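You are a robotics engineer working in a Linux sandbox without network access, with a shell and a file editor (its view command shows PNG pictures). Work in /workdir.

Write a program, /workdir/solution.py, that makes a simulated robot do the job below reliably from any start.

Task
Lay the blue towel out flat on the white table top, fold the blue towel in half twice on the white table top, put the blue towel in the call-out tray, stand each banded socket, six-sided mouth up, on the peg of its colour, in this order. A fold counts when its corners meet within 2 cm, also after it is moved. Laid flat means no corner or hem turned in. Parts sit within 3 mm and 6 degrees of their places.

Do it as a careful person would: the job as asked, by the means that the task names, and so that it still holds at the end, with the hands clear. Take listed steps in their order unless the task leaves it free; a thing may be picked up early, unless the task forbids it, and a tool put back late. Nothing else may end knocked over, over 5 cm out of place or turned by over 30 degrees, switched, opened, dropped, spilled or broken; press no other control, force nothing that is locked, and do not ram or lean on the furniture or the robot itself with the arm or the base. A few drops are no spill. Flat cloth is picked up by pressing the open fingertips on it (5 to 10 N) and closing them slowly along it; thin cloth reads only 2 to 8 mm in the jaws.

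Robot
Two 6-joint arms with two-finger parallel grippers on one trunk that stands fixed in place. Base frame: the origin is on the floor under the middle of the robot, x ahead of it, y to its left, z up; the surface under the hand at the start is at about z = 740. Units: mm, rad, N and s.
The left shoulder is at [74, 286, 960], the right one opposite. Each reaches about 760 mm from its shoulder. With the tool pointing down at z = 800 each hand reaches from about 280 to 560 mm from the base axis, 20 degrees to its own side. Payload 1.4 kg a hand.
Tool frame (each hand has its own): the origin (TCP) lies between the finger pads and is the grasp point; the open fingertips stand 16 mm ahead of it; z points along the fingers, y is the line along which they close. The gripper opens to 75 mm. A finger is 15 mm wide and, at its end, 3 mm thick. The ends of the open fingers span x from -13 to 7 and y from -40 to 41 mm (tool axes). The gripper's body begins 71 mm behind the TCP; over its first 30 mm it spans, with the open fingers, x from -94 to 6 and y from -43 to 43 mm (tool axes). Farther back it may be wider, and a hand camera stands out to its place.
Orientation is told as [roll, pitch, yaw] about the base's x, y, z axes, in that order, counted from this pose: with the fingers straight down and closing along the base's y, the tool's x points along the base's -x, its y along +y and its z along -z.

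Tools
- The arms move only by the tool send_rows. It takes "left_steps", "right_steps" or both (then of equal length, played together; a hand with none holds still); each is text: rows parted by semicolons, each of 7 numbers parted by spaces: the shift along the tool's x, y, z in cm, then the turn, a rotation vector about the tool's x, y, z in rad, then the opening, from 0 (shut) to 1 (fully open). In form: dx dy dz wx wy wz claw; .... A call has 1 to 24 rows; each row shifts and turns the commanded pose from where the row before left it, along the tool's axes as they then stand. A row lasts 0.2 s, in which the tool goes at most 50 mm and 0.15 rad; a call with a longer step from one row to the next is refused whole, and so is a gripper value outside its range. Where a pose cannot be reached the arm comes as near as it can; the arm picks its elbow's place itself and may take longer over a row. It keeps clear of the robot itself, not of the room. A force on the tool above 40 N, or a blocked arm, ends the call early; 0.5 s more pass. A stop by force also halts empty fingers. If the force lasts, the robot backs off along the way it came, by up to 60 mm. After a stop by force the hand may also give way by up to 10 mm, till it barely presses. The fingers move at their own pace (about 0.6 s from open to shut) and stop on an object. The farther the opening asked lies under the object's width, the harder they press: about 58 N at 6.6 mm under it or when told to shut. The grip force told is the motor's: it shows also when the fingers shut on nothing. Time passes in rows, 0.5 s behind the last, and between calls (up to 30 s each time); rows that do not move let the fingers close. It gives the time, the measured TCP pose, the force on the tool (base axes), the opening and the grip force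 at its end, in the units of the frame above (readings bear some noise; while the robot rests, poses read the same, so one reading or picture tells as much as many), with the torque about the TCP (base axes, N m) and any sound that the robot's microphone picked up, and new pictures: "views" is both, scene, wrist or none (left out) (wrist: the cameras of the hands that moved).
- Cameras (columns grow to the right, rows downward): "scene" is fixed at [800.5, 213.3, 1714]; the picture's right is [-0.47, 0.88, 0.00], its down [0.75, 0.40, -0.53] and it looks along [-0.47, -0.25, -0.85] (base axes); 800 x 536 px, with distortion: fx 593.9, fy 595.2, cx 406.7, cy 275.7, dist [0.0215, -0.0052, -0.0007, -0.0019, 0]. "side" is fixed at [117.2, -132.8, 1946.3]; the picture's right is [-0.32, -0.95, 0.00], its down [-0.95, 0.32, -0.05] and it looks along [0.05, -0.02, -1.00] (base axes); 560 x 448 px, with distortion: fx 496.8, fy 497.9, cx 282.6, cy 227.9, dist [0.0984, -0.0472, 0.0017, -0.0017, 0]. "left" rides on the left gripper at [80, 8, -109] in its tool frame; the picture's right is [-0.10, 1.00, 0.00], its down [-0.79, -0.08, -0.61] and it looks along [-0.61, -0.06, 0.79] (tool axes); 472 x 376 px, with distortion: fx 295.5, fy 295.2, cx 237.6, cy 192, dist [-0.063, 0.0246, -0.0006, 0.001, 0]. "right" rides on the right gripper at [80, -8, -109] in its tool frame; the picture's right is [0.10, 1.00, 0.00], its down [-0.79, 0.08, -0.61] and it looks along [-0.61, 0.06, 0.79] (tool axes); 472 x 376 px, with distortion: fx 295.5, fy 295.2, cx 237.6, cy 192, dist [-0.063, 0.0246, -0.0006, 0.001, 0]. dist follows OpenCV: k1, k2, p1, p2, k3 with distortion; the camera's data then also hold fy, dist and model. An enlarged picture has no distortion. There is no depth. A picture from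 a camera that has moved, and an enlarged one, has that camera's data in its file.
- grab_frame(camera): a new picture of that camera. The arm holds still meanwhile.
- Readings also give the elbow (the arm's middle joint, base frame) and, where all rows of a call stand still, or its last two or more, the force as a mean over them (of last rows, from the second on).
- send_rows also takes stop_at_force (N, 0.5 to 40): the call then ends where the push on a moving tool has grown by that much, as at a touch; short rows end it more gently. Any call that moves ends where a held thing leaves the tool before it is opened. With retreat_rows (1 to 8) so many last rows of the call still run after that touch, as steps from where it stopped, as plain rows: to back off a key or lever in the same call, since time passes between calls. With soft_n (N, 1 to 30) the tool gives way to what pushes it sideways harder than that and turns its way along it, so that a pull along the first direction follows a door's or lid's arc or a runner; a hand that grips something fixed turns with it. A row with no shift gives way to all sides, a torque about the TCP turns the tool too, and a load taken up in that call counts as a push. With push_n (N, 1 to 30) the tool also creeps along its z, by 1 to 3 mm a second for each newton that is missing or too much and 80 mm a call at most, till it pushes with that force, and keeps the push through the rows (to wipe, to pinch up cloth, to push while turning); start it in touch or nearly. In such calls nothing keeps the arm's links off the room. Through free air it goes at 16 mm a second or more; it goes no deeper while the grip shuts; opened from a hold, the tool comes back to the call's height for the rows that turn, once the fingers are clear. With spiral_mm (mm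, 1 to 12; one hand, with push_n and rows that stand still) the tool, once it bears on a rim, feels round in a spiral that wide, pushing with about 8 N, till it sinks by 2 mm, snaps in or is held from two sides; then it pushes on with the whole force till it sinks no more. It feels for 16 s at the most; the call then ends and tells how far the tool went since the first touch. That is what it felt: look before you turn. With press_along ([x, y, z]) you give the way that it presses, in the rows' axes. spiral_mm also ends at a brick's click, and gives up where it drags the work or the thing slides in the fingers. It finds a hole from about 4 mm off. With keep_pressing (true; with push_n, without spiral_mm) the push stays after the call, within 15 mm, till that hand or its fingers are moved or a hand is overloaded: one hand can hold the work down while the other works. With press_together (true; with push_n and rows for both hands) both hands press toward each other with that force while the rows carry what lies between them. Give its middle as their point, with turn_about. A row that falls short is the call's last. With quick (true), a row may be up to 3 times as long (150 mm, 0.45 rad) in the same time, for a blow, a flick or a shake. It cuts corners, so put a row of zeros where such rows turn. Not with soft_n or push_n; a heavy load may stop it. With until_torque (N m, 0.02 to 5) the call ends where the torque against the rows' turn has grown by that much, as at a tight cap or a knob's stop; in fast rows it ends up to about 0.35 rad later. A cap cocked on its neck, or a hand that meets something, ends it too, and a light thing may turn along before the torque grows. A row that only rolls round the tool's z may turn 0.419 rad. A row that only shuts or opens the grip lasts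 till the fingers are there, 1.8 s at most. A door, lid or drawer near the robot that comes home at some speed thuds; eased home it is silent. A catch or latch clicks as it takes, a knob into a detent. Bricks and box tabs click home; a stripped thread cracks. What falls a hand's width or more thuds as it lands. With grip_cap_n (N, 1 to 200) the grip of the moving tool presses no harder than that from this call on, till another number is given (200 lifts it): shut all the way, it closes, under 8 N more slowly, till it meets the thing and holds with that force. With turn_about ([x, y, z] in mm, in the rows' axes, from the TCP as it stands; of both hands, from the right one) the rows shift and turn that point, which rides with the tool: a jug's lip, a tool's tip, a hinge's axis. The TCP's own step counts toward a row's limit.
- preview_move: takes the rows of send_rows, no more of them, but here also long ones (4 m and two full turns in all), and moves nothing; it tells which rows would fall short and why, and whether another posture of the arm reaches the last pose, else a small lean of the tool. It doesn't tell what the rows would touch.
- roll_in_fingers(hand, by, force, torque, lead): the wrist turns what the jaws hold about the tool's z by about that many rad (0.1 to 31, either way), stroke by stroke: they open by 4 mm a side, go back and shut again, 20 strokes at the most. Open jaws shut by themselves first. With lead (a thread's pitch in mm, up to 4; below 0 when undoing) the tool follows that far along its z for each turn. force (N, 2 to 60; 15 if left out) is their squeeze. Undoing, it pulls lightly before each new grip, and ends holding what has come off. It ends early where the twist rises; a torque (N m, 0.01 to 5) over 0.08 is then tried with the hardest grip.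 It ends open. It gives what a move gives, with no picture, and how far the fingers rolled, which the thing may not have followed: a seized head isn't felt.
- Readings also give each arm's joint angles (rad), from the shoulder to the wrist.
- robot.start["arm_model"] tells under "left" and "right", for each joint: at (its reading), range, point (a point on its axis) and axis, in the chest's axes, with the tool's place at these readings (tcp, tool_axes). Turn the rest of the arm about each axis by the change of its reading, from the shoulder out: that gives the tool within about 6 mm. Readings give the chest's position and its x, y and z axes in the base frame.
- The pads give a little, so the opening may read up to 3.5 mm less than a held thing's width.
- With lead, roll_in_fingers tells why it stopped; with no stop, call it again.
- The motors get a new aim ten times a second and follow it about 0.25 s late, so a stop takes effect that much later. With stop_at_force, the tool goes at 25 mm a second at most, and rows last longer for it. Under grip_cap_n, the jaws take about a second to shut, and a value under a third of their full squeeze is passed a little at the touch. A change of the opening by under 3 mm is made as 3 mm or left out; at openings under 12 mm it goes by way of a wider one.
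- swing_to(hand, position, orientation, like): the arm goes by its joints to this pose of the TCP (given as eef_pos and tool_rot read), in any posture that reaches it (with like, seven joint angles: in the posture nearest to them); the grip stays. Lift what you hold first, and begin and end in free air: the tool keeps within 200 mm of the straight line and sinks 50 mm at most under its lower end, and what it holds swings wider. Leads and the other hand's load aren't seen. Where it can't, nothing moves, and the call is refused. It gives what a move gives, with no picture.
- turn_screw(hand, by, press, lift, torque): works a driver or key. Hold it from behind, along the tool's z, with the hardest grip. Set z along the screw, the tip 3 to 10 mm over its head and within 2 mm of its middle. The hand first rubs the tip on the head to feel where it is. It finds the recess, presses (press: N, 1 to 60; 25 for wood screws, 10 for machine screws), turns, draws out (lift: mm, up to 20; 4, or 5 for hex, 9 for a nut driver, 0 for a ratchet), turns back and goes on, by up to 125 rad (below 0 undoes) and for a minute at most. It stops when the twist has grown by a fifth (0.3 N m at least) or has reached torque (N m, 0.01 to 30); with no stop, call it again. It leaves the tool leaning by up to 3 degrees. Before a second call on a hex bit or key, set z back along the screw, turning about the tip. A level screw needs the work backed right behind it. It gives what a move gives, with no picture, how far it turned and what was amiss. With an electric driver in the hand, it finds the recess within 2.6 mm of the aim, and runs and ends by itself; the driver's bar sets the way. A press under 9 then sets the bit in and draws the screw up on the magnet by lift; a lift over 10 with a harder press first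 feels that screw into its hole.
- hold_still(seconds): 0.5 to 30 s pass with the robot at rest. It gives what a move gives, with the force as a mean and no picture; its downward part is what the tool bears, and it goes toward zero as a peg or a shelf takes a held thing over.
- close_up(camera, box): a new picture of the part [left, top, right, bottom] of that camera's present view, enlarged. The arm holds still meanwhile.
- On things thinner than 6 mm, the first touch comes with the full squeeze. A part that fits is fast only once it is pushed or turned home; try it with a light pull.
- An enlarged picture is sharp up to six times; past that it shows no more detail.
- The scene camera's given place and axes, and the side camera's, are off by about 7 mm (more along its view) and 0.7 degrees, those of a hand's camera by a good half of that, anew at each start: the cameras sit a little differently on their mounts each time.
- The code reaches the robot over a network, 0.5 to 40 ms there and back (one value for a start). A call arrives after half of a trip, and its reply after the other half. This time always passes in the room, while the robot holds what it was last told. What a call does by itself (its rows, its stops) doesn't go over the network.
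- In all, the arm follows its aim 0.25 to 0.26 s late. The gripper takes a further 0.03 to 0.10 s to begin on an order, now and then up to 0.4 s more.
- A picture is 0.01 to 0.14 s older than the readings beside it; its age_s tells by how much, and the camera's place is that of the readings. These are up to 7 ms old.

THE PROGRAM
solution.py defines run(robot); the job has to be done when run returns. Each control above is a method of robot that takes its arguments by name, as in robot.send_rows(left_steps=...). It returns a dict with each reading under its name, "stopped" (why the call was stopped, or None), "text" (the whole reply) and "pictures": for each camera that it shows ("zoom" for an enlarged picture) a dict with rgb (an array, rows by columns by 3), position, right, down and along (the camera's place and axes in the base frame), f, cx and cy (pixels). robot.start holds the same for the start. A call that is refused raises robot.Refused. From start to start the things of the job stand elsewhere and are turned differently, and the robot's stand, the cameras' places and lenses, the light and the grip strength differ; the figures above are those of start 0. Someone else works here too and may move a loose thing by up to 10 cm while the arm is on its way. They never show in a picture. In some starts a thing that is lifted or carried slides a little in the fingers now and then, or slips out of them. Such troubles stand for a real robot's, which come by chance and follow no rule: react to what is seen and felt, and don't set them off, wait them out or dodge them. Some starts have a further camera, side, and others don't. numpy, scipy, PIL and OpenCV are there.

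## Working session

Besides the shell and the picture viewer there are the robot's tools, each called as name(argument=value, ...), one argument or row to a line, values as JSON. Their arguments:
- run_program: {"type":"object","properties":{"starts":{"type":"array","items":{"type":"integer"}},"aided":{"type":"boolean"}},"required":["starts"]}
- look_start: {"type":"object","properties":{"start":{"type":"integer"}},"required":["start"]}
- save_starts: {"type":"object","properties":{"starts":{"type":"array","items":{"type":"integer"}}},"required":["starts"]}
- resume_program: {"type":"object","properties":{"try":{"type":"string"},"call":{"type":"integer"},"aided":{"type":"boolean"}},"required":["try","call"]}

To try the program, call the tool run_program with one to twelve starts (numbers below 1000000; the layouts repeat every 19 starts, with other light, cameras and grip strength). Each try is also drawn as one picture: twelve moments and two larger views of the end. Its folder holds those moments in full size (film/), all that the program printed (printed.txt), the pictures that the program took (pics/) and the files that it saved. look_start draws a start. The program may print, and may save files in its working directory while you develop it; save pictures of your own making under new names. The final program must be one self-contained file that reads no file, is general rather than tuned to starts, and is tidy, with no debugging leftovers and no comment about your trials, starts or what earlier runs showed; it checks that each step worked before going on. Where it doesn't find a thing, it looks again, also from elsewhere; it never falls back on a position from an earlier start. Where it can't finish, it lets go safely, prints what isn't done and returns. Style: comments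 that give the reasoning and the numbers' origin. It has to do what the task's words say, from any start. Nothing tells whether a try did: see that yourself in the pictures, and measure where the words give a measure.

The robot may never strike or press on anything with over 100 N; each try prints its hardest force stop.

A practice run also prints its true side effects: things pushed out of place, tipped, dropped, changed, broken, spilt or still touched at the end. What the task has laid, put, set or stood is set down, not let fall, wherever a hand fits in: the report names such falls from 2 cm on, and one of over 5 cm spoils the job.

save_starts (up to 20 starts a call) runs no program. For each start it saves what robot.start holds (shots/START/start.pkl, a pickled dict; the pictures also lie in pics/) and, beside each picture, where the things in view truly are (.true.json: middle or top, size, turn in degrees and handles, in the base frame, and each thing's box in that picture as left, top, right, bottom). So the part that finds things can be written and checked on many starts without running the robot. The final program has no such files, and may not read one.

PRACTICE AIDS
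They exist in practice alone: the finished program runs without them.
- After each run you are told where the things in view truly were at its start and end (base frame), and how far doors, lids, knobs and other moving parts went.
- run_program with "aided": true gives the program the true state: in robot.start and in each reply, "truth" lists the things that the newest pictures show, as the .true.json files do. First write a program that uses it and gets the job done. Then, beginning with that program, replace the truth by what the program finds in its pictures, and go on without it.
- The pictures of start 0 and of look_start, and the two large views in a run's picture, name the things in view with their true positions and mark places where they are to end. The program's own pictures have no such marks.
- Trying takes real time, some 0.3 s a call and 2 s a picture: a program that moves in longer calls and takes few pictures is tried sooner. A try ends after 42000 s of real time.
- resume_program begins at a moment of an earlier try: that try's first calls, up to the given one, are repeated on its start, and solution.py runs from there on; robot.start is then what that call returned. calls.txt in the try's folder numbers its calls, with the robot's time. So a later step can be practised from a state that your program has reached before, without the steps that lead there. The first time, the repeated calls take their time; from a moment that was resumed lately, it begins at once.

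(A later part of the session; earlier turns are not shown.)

resume_program(
  try="062_start3",
  call=34,
  aided=true,
)

```text
start 3: the program ran to its end; ended at 101 s after 41 calls; force stops 0; side effects: none; picture: runs/064_start3/film.png
truly, at the start (base frame, mm): blue towel middle [349.0, -270.0, 767.0], its own corners [[464.0, -217.0, 744.0], [346.0, -264.0, 741.0], [215.0, -301.0, 746.0], [365.0, -208.0, 744.0]], 19% lying open; white table top top [304.0, -474.0, 740.0], turned 45.0 degrees; call-out tray top [678.0, -70.0, 744.0], turned -135.0 degrees; red banded socket middle [345.0, 3.0, 755.0], turned -80.0 degrees; blue banded socket middle [443.0, -1.0, 755.0], turned 161.0 degrees; green banded socket middle [470.0, 32.0, 755.0], turned 156.0 degrees; yellow banded socket middle [523.0, 68.0, 755.0], turned 75.0 degrees; purple banded socket middle [385.0, 51.0, 755.0], turned 124.0 degrees; orange banded socket middle [580.0, 205.0, 755.0], turned -145.0 degrees; white banded socket middle [621.0, 240.0, 755.0], turned -111.0 degrees; black banded socket middle [549.0, 114.0, 755.0], turned -153.0 degrees; pink banded socket middle [533.0, 174.0, 755.0], turned -161.0 degrees
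truly, at the end (base frame, mm): blue towel middle [349.0, -270.0, 767.0], its own corners [[464.0, -217.0, 744.0], [346.0, -264.0, 741.0], [215.0, -301.0, 746.0], [365.0, -208.0, 744.0]], 19% lying open; white table top top [304.0, -474.0, 740.0], turned 45.0 degrees; call-out tray top [678.0, -70.0, 744.0], turned -135.0 degrees; red banded socket middle [345.0, 3.0, 755.0], turned -80.0 degrees; blue banded socket middle [443.0, -1.0, 755.0], turned 161.0 degrees; green banded socket middle [470.0, 32.0, 755.0], turned 156.0 degrees; yellow banded socket middle [523.0, 68.0, 755.0], turned 75.0 degrees; purple banded socket middle [385.0, 51.0, 755.0], turned 124.0 degrees; orange banded socket middle [580.0, 205.0, 755.0], turned -145.0 degrees; white banded socket middle [621.0, 240.0, 755.0], turned -111.0 degrees; black banded socket middle [549.0, 114.0, 755.0], turned -153.0 degrees; pink banded socket middle [533.0, 174.0, 755.0], turned -161.0 degrees; call-out tray middle [654.0, -46.0, 754.0], turned -135.0 degrees; guide plate middle [779.0, 317.0, 748.0], turned -135.0 degrees; rocker arm middle [819.0, 388.0, 745.0], turned -135.0 degrees; cork gasket middle [953.0, 271.0, 749.0], turned -135.0 degrees
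EXP {'run': '062_start3', 'call': 34}
b5 76.9 [662,94,831] [1.165,0.679,0.611] F [-14,3,-2] age 0.021 fit 0.21 [6.3,3.2,3.3]
 again 76.9 [662,94,831] [1.165,0.679,0.611] F [-14,3,-2] age 0.029 fit 0.59 [9.7,-2.7,6.5]
 still 78.3 [663,94,832] [1.166,0.673,0.613] F [-12,2,-1] age 0.042 fit 0.74 [2.5,-0.2,-2.2]
 still 79.5 [663,94,832] [1.163,0.68,0.608] F [-11,3,1] age 0.022 fit 0.75 [2.7,-0.4,-2.2]
 still 80.8 [663,94,832] [1.163,0.68,0.608] F [-10,2,-1] age 0.035 fit 0.75 [2.7,-0.4,-2.2]
b0 83.6 [668,93,833] [1.186,0.638,0.612] F [-13,2,0] age 0.036 fit 0.15 [8.4,-2.7,5.9]
 again 83.6 [668,93,833] [1.186,0.638,0.612] F [-13,2,0] age 0.036 fit 0.17 [-1.5,-7.9,7.4]
 still 85.0 [665,94,830] [1.19,0.635,0.626] F [-12,3,0] age 0.04 fit 0.75 [3.6,0.3,-2.1]
 still 86.2 [665,94,830] [1.19,0.635,0.626] F [-11,3,2] age 0.029 fit 0.74 [3.6,0.3,-2.1]
 still 87.5 [665,94,830] [1.19,0.635,0.626] F [-9,3,0] age 0.043 fit 0.75 [3.5,0.3,-2.1]
b5 90.7 [659,96,830] [1.14,0.732,0.584] F [-9,2,-1] age 0.035 fit 0.72 [3.0,1.2,-1.0]
 again 90.7 [659,96,830] [1.14,0.732,0.584] F [-9,2,-1] age 0.022 fit 0.73 [1.0,1.7,-3.8]
 still 92.2 [661,95,832] [1.144,0.717,0.59] F [-6,1,-1] age 0.022 fit 0.73 [2.7,0.9,-1.9]
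 still 93.4 [661,95,832] [1.144,0.717,0.59] F [-6,1,0] age 0.035 fit 0.73 [2.7,0.9,-2.0]
 still 94.6 [661,95,832] [1.144,0.717,0.59] F [-5,1,0] age 0.015 fit 0.73 [2.7,0.9,-1.9]
b5 95.7 [658,95,826] [1.145,0.73,0.59] F [8,-2,0] age 0.015 fit 0.72 [2.3,-0.1,-1.1]
b-3 96.8 [669,92,833] [1.202,0.601,0.638] F [-9,4,-2] age 0.014 fit 0.72 [6.8,-1.5,1.0]
 again 96.8 [669,92,833] [1.202,0.601,0.638] F [-9,4,-2] age 0.018 fit 0.74 [3.7,-0.5,-2.7]
 still 98.2 [670,91,834] [1.202,0.598,0.638] F [-10,2,0] age 0.044 fit 0.74 [4.5,-0.6,-2.0]
 still 99.4 [670,91,834] [1.204,0.595,0.639] F [-9,2,0] age 0.038 fit 0.74 [4.6,-0.6,-2.0]
 still 100.6 [670,91,834] [1.204,0.595,0.639] F [-9,2,0] age 0.041 fit 0.74 [4.5,-0.5,-2.0]
```

```bash
cd /workdir && cat src/45_table.py src/60_towel.py
```

```text
# ----------------------------------------------------------------------------------------------
# The room on the table
# ----------------------------------------------------------------------------------------------

SOCKET_BERTH = 65.0  # between a socket's middle and the cloth, as the hanging towel swings and flares
LONGEST_RUN = 410.0  # the towel's width, and some 110 mm over which it is drawn smooth


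class TableEdge:
    """The table's front edge: the one long line before the tray that all views put in the same place."""

    def __init__(self, rail, views):
        """`views` have their poses in the rail's frame."""
        across, along = np.arange(-380.0, -80), np.arange(-420.0, 200, 8)
        best = (-1.0, 0.0, 0.0)
        for slant in np.arange(-0.2, 0.201, 0.01):  # the tray may stand some 10 degrees askew
            points = at_height(np.stack(np.broadcast_arrays(across + slant * along[:, None], along[:, None]), -1), TABLE_Z - RAIL_Z)
            votes = 0
            for view in views:
                light = np.log(20 + view.sample(points).mean(-1))
                slope = np.abs(ndimage.gaussian_filter1d(light, 1.5, order=1, axis=1))
                line = np.nan_to_num(np.minimum(slope, 0.015)).mean(0)
                votes = votes + ndimage.maximum_filter1d(line - ndimage.median_filter(line, 31), 5)
            votes = votes * (np.abs(across - across.mean()) < 130)  # the filters fail at the ends
            best = max(best, (votes.max(), across[votes.argmax()], slant))
        self.point = rail.place([best[1], 0, 0])
        self.inward = rail.R @ unit([1, -best[2], 0])

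    def depth(self, points):
        return (np.asarray(points, float) - self.point) @ self.inward


class Lane:
    """Where the towel is laid out: from its near left corner, `out` runs away from the robot and
    `side` to the right. The left hand holds the left end, the right hand the right end."""

    def __init__(self, rail, edge, sockets):
        x, y, yaw = (a.reshape(-1, 1) for a in np.meshgrid(np.arange(195.0, 400, 10), np.arange(-450.0, 450, 10),
                                                           np.arange(-0.6, 0.61, 0.05)))
        origin = np.c_[x, y, 0 * x + CLOTH_Z]
        out, side = np.c_[np.cos(yaw), np.sin(yaw), 0 * x], np.c_[np.sin(yaw), -np.cos(yaw), 0 * x]
        near_left, far_left = origin, origin + TOWEL_SHORT * out
        near_right, far_right = near_left + TOWEL_DIAGONAL * side, far_left + TOWEL_DIAGONAL * side
        corners = np.array([near_left, far_left, near_right, far_right])
        beside = np.abs(rail.local(corners)[..., 1]).min(0) - TRAY_Y
        one_side = np.ptp(np.sign(rail.local(corners)[..., 1]), axis=0) == 0
        # The gripper's body needs 30 mm before the chest; the hem between the hands needs none.
        passing = origin + side * np.clip((CHEST[0, 1] - y) / side[:, 1:2], 0, TOWEL_DIAGONAL)
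        fits = one_side & (beside > 45) & (edge.depth(corners).min(0) > 30) & (passing[:, 0] > CHEST[1, 0])
        # Held up, the towel may meet the table as far out as the tray and the left arm's 725 mm allow.
        runs = np.arange(TOWEL_SHORT, LONGEST_RUN, 5)[:, None, None]
        depths = TOWEL_SHORT + 5 * np.cumprod((rail.tray_gap(origin + runs * out) > 25)
                                              & (dist(origin + runs * out + 15 * side, SHOULDER['left']) < 725), 0).sum(0)
        # The near corners are pinched, which takes 100 mm more of the reach than letting go does.
        strain = np.max([dist(near_left, SHOULDER['left']) + 100, dist(far_left, SHOULDER['left']),
                         dist(near_right, SHOULDER['right']) + 60, dist(far_right, SHOULDER['right']), dist(far_left, SHOULDER['right'])], 0)
        cost = np.maximum(strain, 560) + 0.1 * strain - depths + 60 * np.abs(yaw[:, 0]) + 1e4 * ~fits
        for socket in sockets:  # one that stands in the way has to be moved first
            cost = cost + 8 * (self.gap_of(socket - origin, out, side) < SOCKET_BERTH)
        best = cost.argmin()
        if not fits[best]:
            raise GiveUp('there is no room on the table to lay the towel out')
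        self.origin, self.out, self.side, self.depth = origin[best], out[best], side[best], depths[best]

    @staticmethod
    def gap_of(offset, out, side):
        u, v = (offset * out).sum(-1), (offset * side).sum(-1)
        return np.hypot(u - np.clip(u, 0, TOWEL_SHORT), v - np.clip(v, 0, TOWEL_DIAGONAL))

    def gap(self, points):
        return self.gap_of(points - self.origin, self.out, self.side)

    def place(self, out, side, height=0.0):
        return self.origin + out * self.out + side * self.side + height * UP




# ----------------------------------------------------------------------------------------------
# Taking hold of the towel and letting it go
# ----------------------------------------------------------------------------------------------

PINCH_OPENING = 48.0  # the towel is stiff: between fingers much closer than 40 mm it does not buckle up
PINCH_FORCE = 7.0     # the task asks for 5 to 10 N
WIPE_FORCE = 2.5      # enough to draw the whole towel along
INSET = 9.0           # of the fingertips from the outline
HELD = INSET + 1.5 + PINCH_OPENING  # from the hem to where the cloth leaves the inner finger
SET_DOWN = 8.0        # height of the fingers' ends over the cloth's bed when they let go
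SLOW = 60.0           # mm/s near things: the arm stops 0.25 s late, and at this pace stays well under 100 N
ARM_GAP = 60.0
LONGEST_HANG = 500.0  # held this high near a corner, the towel clears the tray and the sockets


class Cloth:
    def __init__(self, shop):
        self.shop, self.rig, self.lane = shop, shop.rig, shop.lane
        self.middle = shop.lane.place(TOWEL_SHORT / 2, 100)

    def survey(self, park=True):
        """The towel's outlines in the fixed cameras, the one seen most from above first."""
        rig, shop = self.rig, self.shop
        if park:
            rig.park()
        for half in (340, 520):
            square = [self.middle + (x, y, 0) for x in (-half, half) for y in (-half, half)]
            views = [rig.look_at(name, square) for name in rig.fixed]
            outlines = [o for o in (Outline(view, self.middle, half + 100, shop.rail.covers) for view in views) if o.found]
            whole = [o for o in outlines if self.in_full_view(o)]
            if whole or not park:
                break
        outlines = sorted(whole or outlines, key=lambda o: -unit(o.view.p - o.middle)[2])
        if not outlines:
            raise GiveUp('the towel was not found')
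        self.middle = outlines[0].middle
        return outlines

    def in_full_view(self, outline):
        arms = np.vstack([self.rig.body(hand, *self.rig.pose(hand)) for hand in HANDS])
        view, rim = outline.view, outline.rim[::10]
        sights = (rim - view.p) / np.linalg.norm(rim - view.p, axis=1, keepdims=True)
        return view.shows(rim, 3).all() and np.linalg.norm(np.cross(sights[:, None], arms - view.p), axis=-1).min() > 40

    def holds(self, hand):
        return self.rig.jaws[hand] == 0 and self.rig.opening(hand) > 0.7  # empty jaws read 0, cloth 1.3 mm or more

    def plan_pinch(self, outline, hand, corner, yaw):
        """Cost, spot and tool axes of the best pinch at a corner, or None if it is out of reach.

        The ridge should run along `yaw`, where the cloth will be pulled taut; it then leaves no pleat.
        """
        rig, best = self.rig, None
        for turn in (0, 0.25, -0.25, 0.5, -0.5, 0.8, -0.8, 1.2, -1.2, 1.57):
            for flip in (0, np.pi):
                cost = 40 * abs(turn) + 8 * flip
                spot = outline.pinch_spot(corner, aim(yaw + turn), PINCH_OPENING, INSET, self.shop.free_for_fingers)
                if spot is None or (best and cost + dist(spot, corner) >= best[0]):
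                    continue
                lean = rig.least_lean(hand, [spot, spot + 40 * UP], yaw + turn + flip)
                if lean is None:
                    continue
                R = aim(yaw + turn + flip, lean)
                cost += dist(spot, corner) + 25 * abs(lean)
                if (best is None or cost < best[0]) and min(rig.arm_gap({hand: (spot + up * UP, R)}) for up in (0, 65, 130)) > ARM_GAP:
                    best = cost, spot, R
        return best

    def hover(self, hand, spot, R, height):
        """Brings the open hand over a spot. Returns its camera's view, or None if it did not get there."""
        rig = self.rig
        rig.jaws[hand] = FULL_OPENING
        over = rig.within_reach(hand, at_height(spot, TABLE_Z) + height * R[:, 2] / R[2, 2], R)
        rig.move({hand: rig.way_to(hand, *over)}, speed=240, rest=1)
        return rig.look(hand) if rig.reached(hand, over[0]) else None

    def aim_at_corner(self, hand, corner, spot, R, opening, inset):
        """The hand's own camera settles the last millimetres. None if the towel no longer lies as it was seen."""
        view = self.hover(hand, spot, R, 65)
        near = view and Outline(view, spot, 130, self.shop.rail.covers, least_area=1200)
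        exact = near.pinch_spot(corner, R, opening, inset, self.shop.free_for_fingers) if near and near.found else None
        if exact is None or dist(exact, spot) > 30:
            return None
        return self.rig.within_reach(hand, at_height(exact, self.shop.bed(exact)), R, margin=0.02)

    def pinch_corners(self, grips):
        """Takes the cloth at corners: {hand: (corner, spot, axes)}."""
        for opening, inset in ((PINCH_OPENING, INSET), (PINCH_OPENING + 8, INSET + 5)):
            poses = {}
            for hand in [hand for hand in grips if not self.holds(hand)]:
                poses[hand] = self.aim_at_corner(hand, *grips[hand], opening, inset)
                if poses[hand] is None:
                    return False
            if not poses or self.close_on(poses, opening):
                return True
        return False

    def pinch_at(self, outline, poses, height, *how):
        """Takes the flat or folded towel at given spots. `height` lets the hands' cameras see its hems."""
        exact = {}
        for hand, (spot, R) in poses.items():
            view = self.hover(hand, spot, R, height)
            spot = view and outline.as_seen(spot, view, lambda points: self.rig.clear_of_fingers(hand, view, points))
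            if spot is None:
                return False
            exact[hand] = at_height(spot, TABLE_Z), R
        return self.close_on(exact, *how)

    def pressing(self, hands, force):
        down = unit(sum(self.rig.axes(hand).T @ -UP for hand in hands))
        return dict(push_n=force, press_along=down.tolist())

    def slide_jaws(self, hands, opening, along, force):
        """Opens or shuts fingertips that press on the cloth, 6 mm a row. With `along`, the hands
        move that way by half of the change, so that one finger stays where it is."""
        rig = self.rig
        rig.jaws.update({hand: opening for hand in hands})
        for _ in range(5):  # a ridge that buckles between the fingers can pass for a loss and end the call
            now = max(rig.opening(hand) for hand in hands)
            openings = np.linspace(now, opening, int(abs(opening - now) / 6) + 2)
            steps = [(abs(b - a) / 2, b) for a, b in zip(openings, openings[1:])] + [(0, opening)] * 2
            rows = {hand: [np.r_[rig.axes(hand).T @ along * step / 10, 0, 0, 0, gap / FULL_OPENING] for step, gap in steps] for hand in hands}
            if 'left the tool' not in (rig.send(rows, **self.pressing(hands, force))['stopped'] or ''):
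                break

    def touch_down(self, poses, opening, force, thick=2.0):
        rig, hands = self.rig, list(poses)
        rig.jaws.update({hand: opening for hand in hands})
        for height, speed in ((45, 150), (thick + 12, SLOW), (thick + 5, SLOW)):  # each step makes good what the last one fell short of
            goals = {hand: [(spot + height * UP, R)] for hand, (spot, R) in poses.items()}
            if rig.move(goals, speed=speed)['stopped'] or not all(rig.reached(hand, goals[hand][0][0]) for hand in hands):
                return False
        for hand in hands:
            rig.set_jaws(hand, [opening] * 8, **self.pressing([hand], force))
        return True

    def close_on(self, poses, opening=PINCH_OPENING, force=PINCH_FORCE, along=np.zeros(3), thick=2.0):
        if not self.touch_down(poses, opening, force, thick):
            return False
        self.slide_jaws(list(poses), 0, along, force)
        return self.carry({hand: [(at_height(self.rig.tip(hand), spot[2] + 25 + thick), R)] for hand, (spot, R) in poses.items()}, speed=100)

    def carry(self, paths, **options):
        """Moves hands that hold cloth. Tells whether they got there and all still hold it."""
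        for _ in range(6):
            stopped = self.rig.move(paths, **options)['stopped']
            if not (stopped and 'left the tool' in stopped and all(map(self.holds, paths))):
                break
            # A ridge that settles in the jaws can pass for a loss and end the call; go on from there.
            passed = min(np.linalg.norm([pose[0] - self.rig.tip(hand) for pose in path], axis=1).argmin() for hand, path in paths.items())
            paths = {hand: path[passed:] for hand, path in paths.items()}
        return not stopped and all(map(self.holds, paths))

    def let_go(self, hands, along=np.zeros(3)):
        """Opens the fingers. Moving by half the opening meanwhile keeps the trailing finger at rest."""
        rig = self.rig
        rig.jaws.update({hand: PINCH_OPENING for hand in hands})
        rig.shift(hands, along * PINCH_OPENING / 2, speed=SLOW, rest=2)
        rig.shift(hands, UP * 50, speed=120)

    def wipe(self, steps):
        """Both hands press lightly on the near corners and draw them toward the robot and apart.

        A step is (toward, apart, opening). Pressing harder, the fingertips would stick to the table.
        """
        rig, lane = self.rig, self.lane
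        rig.jaws.update({hand: steps[-1][2] for hand in HANDS})
        rig.send({hand: [np.r_[rig.axes(hand).T @ (way * apart * lane.side - near * lane.out) / 10, 0, 0, 0, gap / FULL_OPENING]
                         for near, apart, gap in steps] for hand, way in zip(HANDS, (-1, 1))}, **self.pressing(HANDS, WIPE_FORCE))
        rig.shift(HANDS, UP * 60, speed=120)

    def put_down(self):
        """Draws whatever is still held onto the lane in a line, so that nothing falls and no heap forms."""
        rig, lane = self.rig, self.lane
        hands = [hand for hand in HANDS if self.holds(hand)]
        rig.park([hand for hand in HANDS if hand not in hands])
        paths = {}
        for hand in hands:
            tip, way = rig.tip(hand), []
            if tip[2] > TABLE_Z + 60 or lane.gap(tip) > 30:
                side = np.clip((tip - lane.origin) @ lane.side, 15, TOWEL_LONG)
                first, last = (side, side) if len(hands) == 2 else (60, 400) if hand == 'right' else (120, 15)
                high = max(tip[2] - TABLE_Z, 220) if lane.gap(tip) < 30 else max(tip[2] - TABLE_Z, LONGEST_HANG)
                way = [at_height(tip, TABLE_Z + high), lane.place(240, first, high), lane.place(240, first, min(high, 380))]
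                tip = lane.place(60, last)
            paths[hand] = rig.carry_poses(hand, way + [at_height(tip, CLOTH_Z + 2 * SET_DOWN)], yaw_of(rig.axes(hand)))
        if hands:
            self.carry(paths, speed=150)
            self.let_go(hands)
            self.middle = lane.place(TOWEL_SHORT / 2, TOWEL_LONG / 2)

    def hem_poses(self, span, way, left_way=None):
        """Poses that lead the hem between the hands along (out, up) over the lane; the left end may lag."""
        rig, lane, inset = self.rig, self.lane, 15.0
        line = rig.tip('right') - rig.tip('left')
        turn = wrap(heading(lane.side) - heading(line)) if dist(line, [0, 0]) > 150 else 0.0
        left_way = left_way or way
        sides = np.sqrt(span ** 2 - (np.subtract(way, left_way) ** 2).sum(1))
        return {'left': rig.carry_poses('left', [lane.place(out, inset, up) for out, up in left_way], heading(lane.side)),
                'right': rig.carry_poses('right', [lane.place(out, inset + side, up) for (out, up), side in zip(way, sides)],
                                         yaw_of(rig.axes('right')) + turn)}
```

```bash
cd /workdir && cat src/62_lay.py src/64_fold.py
```

```text
# ----------------------------------------------------------------------------------------------
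# Laying the towel out flat
# ----------------------------------------------------------------------------------------------

BITE = 18.0      # how far over its tip a hanging corner is taken
TIP_Z = 1030.0   # just over the shoulders, where level fingers reach freely
HANG_Z = 1500.0  # from here the longest hang ends at TIP_Z
GRIP_INSET = 19.0  # from a side hem to the middle of the pinch
DROP = TOWEL_SHORT - HELD  # how far the towel hangs under a pinched long hem


class Laying(Cloth):
    """Hangs the towel from a long hem and draws it onto the table, till it lies flat.

    What hung lowest comes to lie cleanly. So the towel is first drawn outward, which leaves
    clean corners on the near side, and then by those toward the robot.
    """

    def __init__(self, shop):
        super().__init__(shop)
        self.known_corner = None
        self.random = np.random.default_rng(0)  # varies the choice of corner, so that a failure is not repeated

    def lay_out(self):
        """Returns the flat towel's outline."""
        lane, tries, last = self.lane, 0, None
        while not self.shop.out_of_time():
            outlines = self.survey()
            outline = outlines[0]
            near_good, far_good = self.good_hems(outline)
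            if near_good and far_good:
                return outline
            ends = [outline.extreme(-lane.out + way * lane.side) for way in (-1, 1)]
            if last == 'inward' and far_good and outline.area > 0.86 * TOWEL_AREA:
                self.smooth_near_hem(outline, ends)
                last = 'wiped'
                continue
            open_enough = outline.area > 0.55 * TOWEL_AREA and dist(*ends) > 0.72 * TOWEL_LONG
            grips = [self.plan_pinch(outline, hand, end, heading(ends[1] - ends[0])) for hand, end in zip(HANDS, ends)] \
                if open_enough and tries < 3 else [None]
            if all(grips):
                corners = self.likely_corners(outlines)
                sharp = all(any(dist(c.point, end) < 12 and c.trust > 0.2 for c in corners) for end in ends)
                print('near hem', fmt(ends), '%.0f' % dist(*ends), last, sharp)
                span = self.pinch_corners({hand: (end, *grip[1:]) for hand, end, grip in zip(HANDS, ends, grips)}) \
                    and self.hang(DROP + 70, taut=abs(dist(*ends) - TOWEL_LONG) < 8)
                whole_hem = span and abs(span + 2 * GRIP_INSET - TOWEL_LONG) < 25
                tries += 0.5 if whole_hem else 1
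                last = 'inward' if whole_hem and (last == 'outward' or last == 'wiped' and sharp and far_good) else 'outward'
            else:
                tries, last = 0, 'outward'
                span = self.take_any_corner(outlines) and self.take_lowest_corner() and self.take_long_hem()
            print('LAY', last, span)
            if not (span and (self.lay_inward(span) if last == 'inward' else self.lay_outward(span))):
                last = None
                self.put_down()
        raise GiveUp('the towel would not lie flat')

    def good_hems(self, outline):
        """Whether the near part and the far hem lie flat. A hem turned in makes a side short,
        a corner turned in leaves it blunt."""
        box = outline.rectangle(self.lane.side)
        short_by = np.array([TOWEL_LONG, TOWEL_SHORT] * 2) - dist(box, np.roll(box, -1, 0))
        blunt = dist(box[:, None], outline.rim).min(1)
        print('flat? short by %s area %.3f blunt %s' % (fmt(short_by), outline.area / TOWEL_AREA, fmt(blunt)))
        return (outline.area > 0.975 * TOWEL_AREA and np.abs(short_by).max() < 9 and blunt[:2].max() < 8,
                abs(short_by[2]) < 11 and blunt[2:].max() < 8)

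    def smooth_near_hem(self, outline, ends):
        """Wipes out what the pinches have left of their ridges. Near the chest, the fingers tilt to stay clear of it."""
        rig, lane, poses = self.rig, self.lane, {}
        room = min(self.shop.edge.depth(ends).min() - 10, 35)
        for hand, end in zip(HANDS, ends):
            spot = outline.pinch_spot(end, aim(heading(lane.side)), 0, INSET, self.shop.free_for_fingers)
            if spot is None:
                return
            axes = [trailing(aim(heading(lane.side), lean), lane.out, tilt) for lean in np.arange(0, 0.85, 0.1) for tilt in (0, 0.2, 0.4)]
            R = next((R for R in axes if all(rig.room(hand, spot - step * lane.out, R) > 0.06 for step in (0, room))), None)
            poses[hand] = None if R is None else self.aim_at_corner(hand, end, spot, R, 0, INSET - 2)
            if poses[hand] is None:
                return
        if self.touch_down(poses, 0.0, WIPE_FORCE):
            self.wipe([(max(room, 0) / 8, 2.5, 0)] * 8)

    def likely_corners(self, outlines):
        """The first outline's corners. One that lies on the table is in the same place in all views."""
        corners = outlines[0].corners()
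        for other in outlines[1:]:
            seconds = other.corners()
            for corner in corners:
                same = [c.trust for c in seconds if dist(c.point, corner.point) < 12]
                corner.trust = (corner.trust + max(same, default=0.0)) / 2
        return corners

    def take_any_corner(self, outlines):
        """The right hand pinches what looks most like a corner; the nearer it is, the longer the towel hangs.

        What it cannot reach, the left hand takes, so as to put it down in the lane.
        """
        outline, corners = outlines[0], self.likely_corners(outlines)
        for hand in ('right', 'left'):
            choices = []
            for corner in corners:
                grip = self.plan_pinch(outline, hand, corner.point, heading(corner.point - outline.middle) + np.pi / 2)
                if grip:
                    known = self.known_corner is not None and dist(corner.point, self.known_corner) < 45
                    worth = corner.trust + known + dist(corner.point, outline.middle) / 300 - grip[0] / 200 + self.random.uniform(0, 0.2)
                    choices.append((worth, corner.point, *grip[1:]))
            if choices:
                self.known_corner = None
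                return self.pinch_corners({hand: max(choices, key=lambda choice: choice[0])[1:]}) and hand == 'right'
        return False

    def hanging_place(self):
        """A spot over the lane that is far enough from both shoulders for level fingers."""
        spots = np.array([self.lane.place(out, side) for out in range(100, 300, 20) for side in range(0, 400, 20)])
        cost = (np.abs(dist(spots, SHOULDER['left']) - 590) + 2 * np.maximum(320 - dist(spots, SHOULDER['right']), 0)
                + 2 * np.maximum(dist(spots, SHOULDER['right']) - 400, 0) + np.maximum(150 - self.shop.gap(spots), 0))
        return spots[cost.argmin()]

    def take_lowest_corner(self):
        """Wherever the towel hangs from, its lowest point is a corner. The left hand takes that in the air."""
        rig, place = self.rig, self.hanging_place()
        yaw = heading(place - SHOULDER['right'])
        clear = 200 if self.lane.gap(rig.tip('right')) < 30 else LONGEST_HANG
        if not self.carry({'right': [rig.within_reach('right', at_height(rig.tip('right'), TABLE_Z + clear), rig.axes('right')),
                                     (at_height(place, max(1200, TABLE_Z + clear)), aim(yaw, 1.1)), (at_height(place, HANG_Z), aim(yaw, 1.95))]}, speed=200):
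            return False
        yaw = heading(place - SHOULDER['left'])
        lowest = at_height(place, TIP_Z)
        for _ in range(4):
            rig.jaws['left'] = FULL_OPENING
            held, views = rig.tip('right'), []
            for turn, back in ((0, 220), (-0.6, 190), (0.5, 190), (0, 90)):
                R = aim(yaw + turn, 1.5 if back > 100 else 1.6 + max(lowest[2] - 1020, 0) / 550)
                rig.move({'left': rig.way_to('left', lowest - back * R[:, 2], R)}, speed=240, rest=2)
                views.append(rig.look('left'))
                if turn >= 0:
                    lowest = lowest_point(views, held, lambda view, points: rig.clear_of_fingers('left', view, points))
                if lowest is None or not self.holds('right'):
                    return False
                if lowest[2] > TIP_Z + 90 and held[2] > HANG_Z - 30:  # a short hang is lowered to the left hand
                    self.carry({'right': [(held - min(lowest[2] - TIP_Z, 200) * UP, rig.axes('right'))]}, speed=150)
                    lowest = at_height(place, TIP_Z)
                    break
            else:
                print('lowest', fmt(lowest)); true_corners()
                rig.go('left', lowest + BITE * UP + 26 * R[:, 2], R, speed=100, rest=1)
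                rig.set_jaws('left', [50, 25, 0, 0, 0])
                if self.holds('left'):
                    return True
                rig.jaws['left'] = FULL_OPENING
                rig.shift('left', -130 * R[:, 2])
        return False

    def take_long_hem(self):
        """The left hand keeps its corner while the right one moves to the other end of its long hem.

        Held by a diagonal, the towel lies down as two triangles. The long hem must be the upper
        one's, since what lies on a hem stays draped over it when it is lifted; laying the towel
        outward instead puts the other triangle on top. Returns the hands' span.
        """
        rig, lane = self.rig, self.lane
        span = self.hang(DROP + 100)
        # Under a diagonal the side corners hang 170 to 250 mm deep.
        if not (span and self.carry(self.hem_poses(span, [(lane.depth, 290), (lane.depth, 255), (lane.depth - 150, 170), (60, 30), (40, 20)]), speed=130)):
            return None
        self.middle = lane.place(TOWEL_SHORT / 2, span / 2)
        outline, corner = self.free_hem_end(0.8)
        if corner is None and span > 400:
            if not (self.carry(self.hem_poses(span, [(60, 200), (15, 290)]), speed=170)
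                    and self.carry(self.hem_poses(span, [(15, 255), (170, 165), (300, 30), (320, 20)],
                                                  [(15, 255), (110, 190), (150, 110), (150, 100)]), speed=130)):
                return None
            self.let_go(['right'])
            rig.park(['right'])
            outline, corner = self.free_hem_end(0.5)
        else:
            self.let_go(['right'])
        grip = corner is not None and self.plan_pinch(outline, 'right', corner, heading(corner - rig.tip('left')))
        if grip and self.pinch_corners({'right': (corner, *grip[1:])}):
            return self.hang(DROP + 130)
        # The kept corner is a true one. Hung from that next time, the towel comes down by a diagonal.
        if self.carry({'left': rig.carry_poses('left', [lane.place(70, 0, 2 * SET_DOWN)], heading(lane.side))}, speed=100):
            self.known_corner = rig.tip('left')
            self.let_go(['left'])
        return None

    def free_hem_end(self, evidence):
        """An outline and the corner in it from which a long hem runs uncovered to the left hand, or None."""
        held, other = self.rig.tip('left'), self.rig.tip('right')
        outlines = self.survey(park=False)
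        choices = [(outline.hem_evidence(corner.point, held), corner.trust, outline, corner.point)
                   for outline in outlines for corner in outline.corners()
                   if 0.75 < np.linalg.norm(corner.point - held) / TOWEL_LONG < 1.03 and dist(corner.point, other) > 150]
        print('hem ends', ' '.join('%s %.2f %.2f' % (fmt(c[3]), c[0], c[1]) for c in choices))
        choices = [choice for choice in choices if choice[0] > evidence]
        return max(choices, key=lambda choice: choice[0] + choice[1] / 2)[2:] if choices else (None, None)

    def hang(self, up, taut=False):
        """Lifts the towel between the hands and pulls it taut. Returns their span, or None if it slipped."""
        rig = self.rig
        span = np.linalg.norm(rig.tip('right') - rig.tip('left')) - (0 if taut else 10)
        ends = self.hem_poses(span, [(150, up)])
        rise = max(TABLE_Z + 190 - min(rig.tip(hand)[2] for hand in HANDS), 0)
        if not self.carry({hand: [rig.within_reach(hand, rig.tip(hand) + rise * UP, rig.axes(hand))] + ends[hand] for hand in HANDS}, speed=170):
            return None
        if not all(rig.reached(hand, ends[hand][0][0]) for hand in HANDS) and not self.carry(ends):
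            return None
        span = span if taut else self.stretch()
        print('span', span); rig.look('scene'); true_corners()
        return span

    def stretch(self):
        """The right hand creeps away till the cloth is taut. The push is told beyond the joints'
        friction, which would set off a stop by force at once."""
        rig, span = self.rig, 0.0
        while all(map(self.holds, HANDS)):
            line = rig.tip('right') - rig.tip('left')
            if np.linalg.norm(line) < span + 12 or np.linalg.norm(line) > TOWEL_DIAGONAL:
                return np.linalg.norm(line) - 12  # this much the pull has stretched it
            span = np.linalg.norm(line)
            rig.set_jaws('right', [0] * 12, push_n=4.0, press_along=(rig.axes('right').T @ unit(line)).tolist())
        return None

    def lay_outward(self, span):
        """The lower hem meets the table on a gentle slope, which turns it backward wherever it hangs
        between 170 and 260 mm deep. How the held hem lands does not matter."""
        last = min(self.lane.depth - 40, 290)
        if not self.carry(self.hem_poses(span, [(10, 310), (10, 265), (145, 170), (last, 75), (last - 70, 20)]), speed=130):
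            return False
        self.let_go(HANDS)
        self.middle = self.lane.place(TOWEL_SHORT / 2, span / 2)
        return True

    def lay_inward(self, span):
        """Draws the towel toward the robot. The hem hangs over the pinch's ridge like a flap; sinking
        a little backward at the end turns it forward, under the leading fingertips."""
        first = self.lane.depth
        last = max(first - 290, 70)
        touch = first - last - 190  # the rest of the way lays the hanging length down
        way = [(first, DROP + 40), (first, DROP + 18), (first - touch, DROP - 30), (last + 40, 62), (last, 50)]
        if not (self.carry(self.hem_poses(span, way), speed=130)
                and self.carry(self.hem_poses(span, [(last + 15, SET_DOWN)]), speed=SLOW)):
            return False
        # The fingertips press on the cloth and open, the trailing ones at rest; then they wipe the ridge flat.
        opening = PINCH_OPENING + 8
        self.rig.set_jaws(HANDS, [0] * 8, **self.pressing(HANDS, WIPE_FORCE + 0.5))
        self.wipe([(opening / 16, 0, opening * k / 8) for k in range(1, 9)] + [(5, 1.5, opening)] * 8)
        self.middle = self.lane.place(TOWEL_SHORT / 2, span / 2)
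        return True


# ----------------------------------------------------------------------------------------------
# Folding the towel and putting it in the tray
# ----------------------------------------------------------------------------------------------

TURNS = (np.pi / 2, -np.pi / 2)  # between the way that the jaws close and the hand's yaw


class Towel(Laying):
    """A fold is made by pinching the towel along its middle and lifting it: the ridge becomes the crease,
    and the halves hang corner to corner. Then it is drawn onto the table by the crease."""

    def __init__(self, shop):
        super().__init__(shop)
        self.tray_ways = self.ways_into_tray()
        self.table_way = self.way_onto_table() if self.tray_ways else (None, None)
        if self.table_way[0] is None:
            raise GiveUp('no hand reaches from the towel to the tray')

    def fold_lengthwise(self, outline):
        rig, lane = self.rig, self.lane
        box = outline.rectangle(lane.side)
        ends = np.array([box[0] + box[3], box[1] + box[2]]) / 2
        along, inset = unit(ends[1] - ends[0]), 22.0
        spots = ends + np.outer([inset, -inset], along)
        span, drop = dist(*spots), (TOWEL_SHORT - PINCH_OPENING) / 2
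        # Each hand keeps one lean all the way, so as not to wring the crease; that limits the way's length.
        for first in range(250, 160, -10):
            way = [(first, drop + 35), (first, drop + 16), (first - min(first - 140, 80), drop - 18), (60, 22), (40, SET_DOWN)]
            points = {hand: [lane.place(out, inset + side, up) for out, up in way] for hand, side in zip(HANDS, (0, span))}
            leans = {hand: rig.least_lean(hand, points[hand] + [spot, spot + 90 * UP], heading(lane.side)) for hand, spot in zip(HANDS, spots)}
            if None not in leans.values():
                break
        else:
            return False
        print('fold1', first, leans)
        if not self.pinch_at(outline, {hand: (spot, aim(heading(along), leans[hand])) for hand, spot in zip(HANDS, spots)}, 100):
            return False
        snap(self, 'pinched')
        if not self.carry({hand: [(at_height(rig.tip(hand), CLOTH_Z + drop + 40), rig.axes(hand))] for hand in HANDS}, speed=100):
            return False
        snap(self, 'lifted')
        if not self.carry({hand: [(point, aim(heading(lane.side), leans[hand])) for point in points[hand]] for hand in HANDS}, speed=100):
            return False
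        snap(self, 'laid')
        self.let_go(HANDS, -lane.out)
        self.middle = lane.place(100, TOWEL_LONG / 2)
        return True

    def way_down(self, hand, end, forward, turn, way, leans, most):
        """Strain and poses of a hand that draws the packet forward onto its bed, or None.

        `way` lists the distance before the end, the height and how far the fingers should trail;
        they trail more, up to `most`, where the arm needs that for its reach.
        """
        choices = []
        for lean in leans:
            R, poses, strain = aim(heading(forward) + turn, lean), [], 3 * abs(lean)
            for back, up, least in way[::-1]:
                tip = end - back * forward + up * UP
                trail = next((t for t in np.arange(least, most, 0.1) if self.rig.room(hand, tip, trailing(R, forward, t)) > 0.05), None)
                if trail is None:
                    break
                poses.insert(0, (tip, trailing(R, forward, trail)))
                strain += trail - least
            else:
                choices.append((strain, poses))
        return min(choices, key=lambda choice: choice[0], default=None)

    def ways_into_tray(self):
        """(strain, poses, hand, turn, forward) of all ways along the bay, the easiest first.

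        The packet hangs 180 mm deep from its spine, which comes to lie 40 mm beyond the fingers.
        """
        rail, ways = self.shop.rail, []
        for hand in HANDS:
            for forward in (rail.R[:, 1], -rail.R[:, 1]):
                for turn in TURNS:
                    for run in (225, 205, 185):
                        way = self.way_down(hand, rail.place(BAY_CENTRE) + 105 * forward, forward, turn,
                                            [(run, 200, 0.2), (run - 110, 152, 0.3), (40, 45, 0.5), (0, 16, 0.5)], (0, 0.15, -0.15, 0.3, -0.3), 1.35)
                        if way:
                            ways.append((way[0] + (225 - run) / 50, way[1], hand, turn, forward))
        return sorted(ways, key=lambda way: way[0])

    def way_into_tray(self, spine, facing):
        """The easiest way for a packet whose spine lies there, and the lean of the hand that pinches it."""
        choices, leans = [], {}
        for way in self.tray_ways:
            hand, turn = way[2:4]
            if (hand, turn) not in leans:
                leans[hand, turn] = self.rig.least_lean(hand, [spine, spine + 120 * UP], heading(facing) + turn)
            if leans[hand, turn] is not None:
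                choices.append((way[0] + 5 * abs(leans[hand, turn]), way[1:], leans[hand, turn]))
        return min(choices, key=lambda choice: choice[0], default=None)

    def way_onto_table(self):
        """Poses and direction in which the right hand lays the twice folded towel down, for the hand that takes it on.

        Hems stick where they touch the table. So the lowest one, 215 mm under the fingers, meets it on a
        gentle slope, and the packet is drawn on its tail as far as there is room, which combs the layers.
        """
        lane, shop, best = self.lane, self.shop, (np.inf, None, None)
        for end in (lane.place(out, side) for out in range(70, 240, 40) for side in range(30, 440, 40)):
            for forward in map(toward, np.radians(range(0, 360, 15))):
                for turn in TURNS:
                    aside = toward(heading(forward) + turn)  # the packet spans 115 mm against this and 70 along it
                    for run in (430, 360, 300):
                        swept = np.array([end - back * forward + step * aside for back in np.linspace(-45, run + 30, 8) for step in (-115, -20, 70)])
                        if (430 - run) / 100 >= best[0] or shop.gap(swept).min() < 15 or not shop.is_open_table(swept).all():
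                            continue
                        way = self.way_down('right', end, forward, turn, [(run, 240, 0.2), (run - 155, 170, 0.2), (120, 150, 0.2),
                                                                          (40, 45, 0.5), (0, 16, 0.5)], [0], 0.75)
                        if way:
                            strain = way[0] + (430 - run) / 100
                            onward = strain + self.tray_ways[0][0] < best[0] and self.way_into_tray(end + 20 * forward - 40 * aside, forward)
                            if onward and strain + onward[0] < best[0]:
                                best = strain + onward[0], way[1], forward
                            break
        print('way onto table', best[0], best[1] and fmt([p[0] for p in best[1]]), best[1] and fmt([np.arccos(-p[1][2, 2]) for p in best[1]], 2))
        return best[1:]

    def fold_across(self, outline):
        """The right hand makes the second fold."""
        rig = self.rig
        box = outline.rectangle(self.lane.side)
        out = np.cross(UP, unit(box[1] + box[2] - box[0] - box[3]))
        spot = box.mean(0) + Q.get('a2', 40) * out  # the first crease is stiff, and carries the ridge across from the open side
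        lean = rig.least_lean('right', [spot, spot + 180 * UP], heading(out))
        if lean is None or not self.pinch_at(outline, {'right': (spot, aim(heading(out), lean))}, 180, Q.get('o2', 56.0), Q.get('f2', 15.0)):
            return False
        snap(self, 'pinched')
        return self.draw_down('right', *self.table_way, 270)

    def draw_down(self, hand, poses, forward, clear):
        """Lifts what the hand holds to `clear` mm over the table, leads it through the poses and lets go."""
        rig = self.rig
        if not self.carry({hand: [rig.within_reach(hand, at_height(rig.tip(hand), TABLE_Z + clear), rig.axes(hand))]}, speed=100):
            return False
        snap(self, 'lifted')
        over = rig.within_reach(hand, at_height(poses[0][0], TABLE_Z + clear), poses[0][1], 0.03)
        if not self.carry({hand: [over, poses[0]]}, speed=120, rest=4):
            return False
        snap(self, 'over')
        if not (self.carry({hand: poses[1:-1]}, speed=150) and self.carry({hand: poses[-1:]}, speed=100)):
            return False
        fingers = poses[-1][1][:, 2]
        rig.jaws[hand] = 26.0
        rig.shift(hand, 11 * np.cross(np.cross(fingers, forward), fingers) / np.linalg.norm(np.cross(fingers, forward)), speed=SLOW, rest=2)  # keeps the lower finger off the bed
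        rig.shift(hand, -45 * fingers, speed=SLOW)
        self.middle = poses[-1][0] - 70 * forward
        return True

    def is_folded(self, outline, sides, along):
        box = outline.rectangle(along)
        over = dist(box, np.roll(box, -1, 0)) - np.tile(sides, 2)
        blunt = dist(box[:, None], outline.rim).min(1)
        print('folded? over', fmt(over), 'blunt', fmt(blunt), 'area %.3f' % (outline.area / np.prod(sides)))
        return True

    def put_in_tray(self, outline):
        """Takes the packet by its spine and draws it into the bay.

        Friction alone would not bring up four layers. So one finger rests on them, while the other
        sweeps the spine toward it from the bare table, tilted down by the packet's thickness.
        """
        box = outline.rectangle(self.table_way[1])
        facing = unit(box[1] + box[2] - box[0] - box[3])
        opening, deep = 70.0, 50.0
        spot = (box[1] + box[2]) / 2 - facing * (deep - opening / 2)
        choice = self.way_into_tray(spot, facing)
        if choice is None:
            return False
        _, (poses, hand, turn, forward), lean = choice
        print('into tray', hand, turn, lean, fmt([p[0] for p in poses]), fmt([np.arccos(-p[1][2, 2]) for p in poses], 2))
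        if not self.pinch_at(outline, {hand: (spot, trailing(aim(heading(facing) + turn, lean), facing, 0.1))}, 120, opening, 8.0, -facing, 8.0):
            return False
        snap(self, 'pinched')
        return self.draw_down(hand, poses, forward, 250)
```

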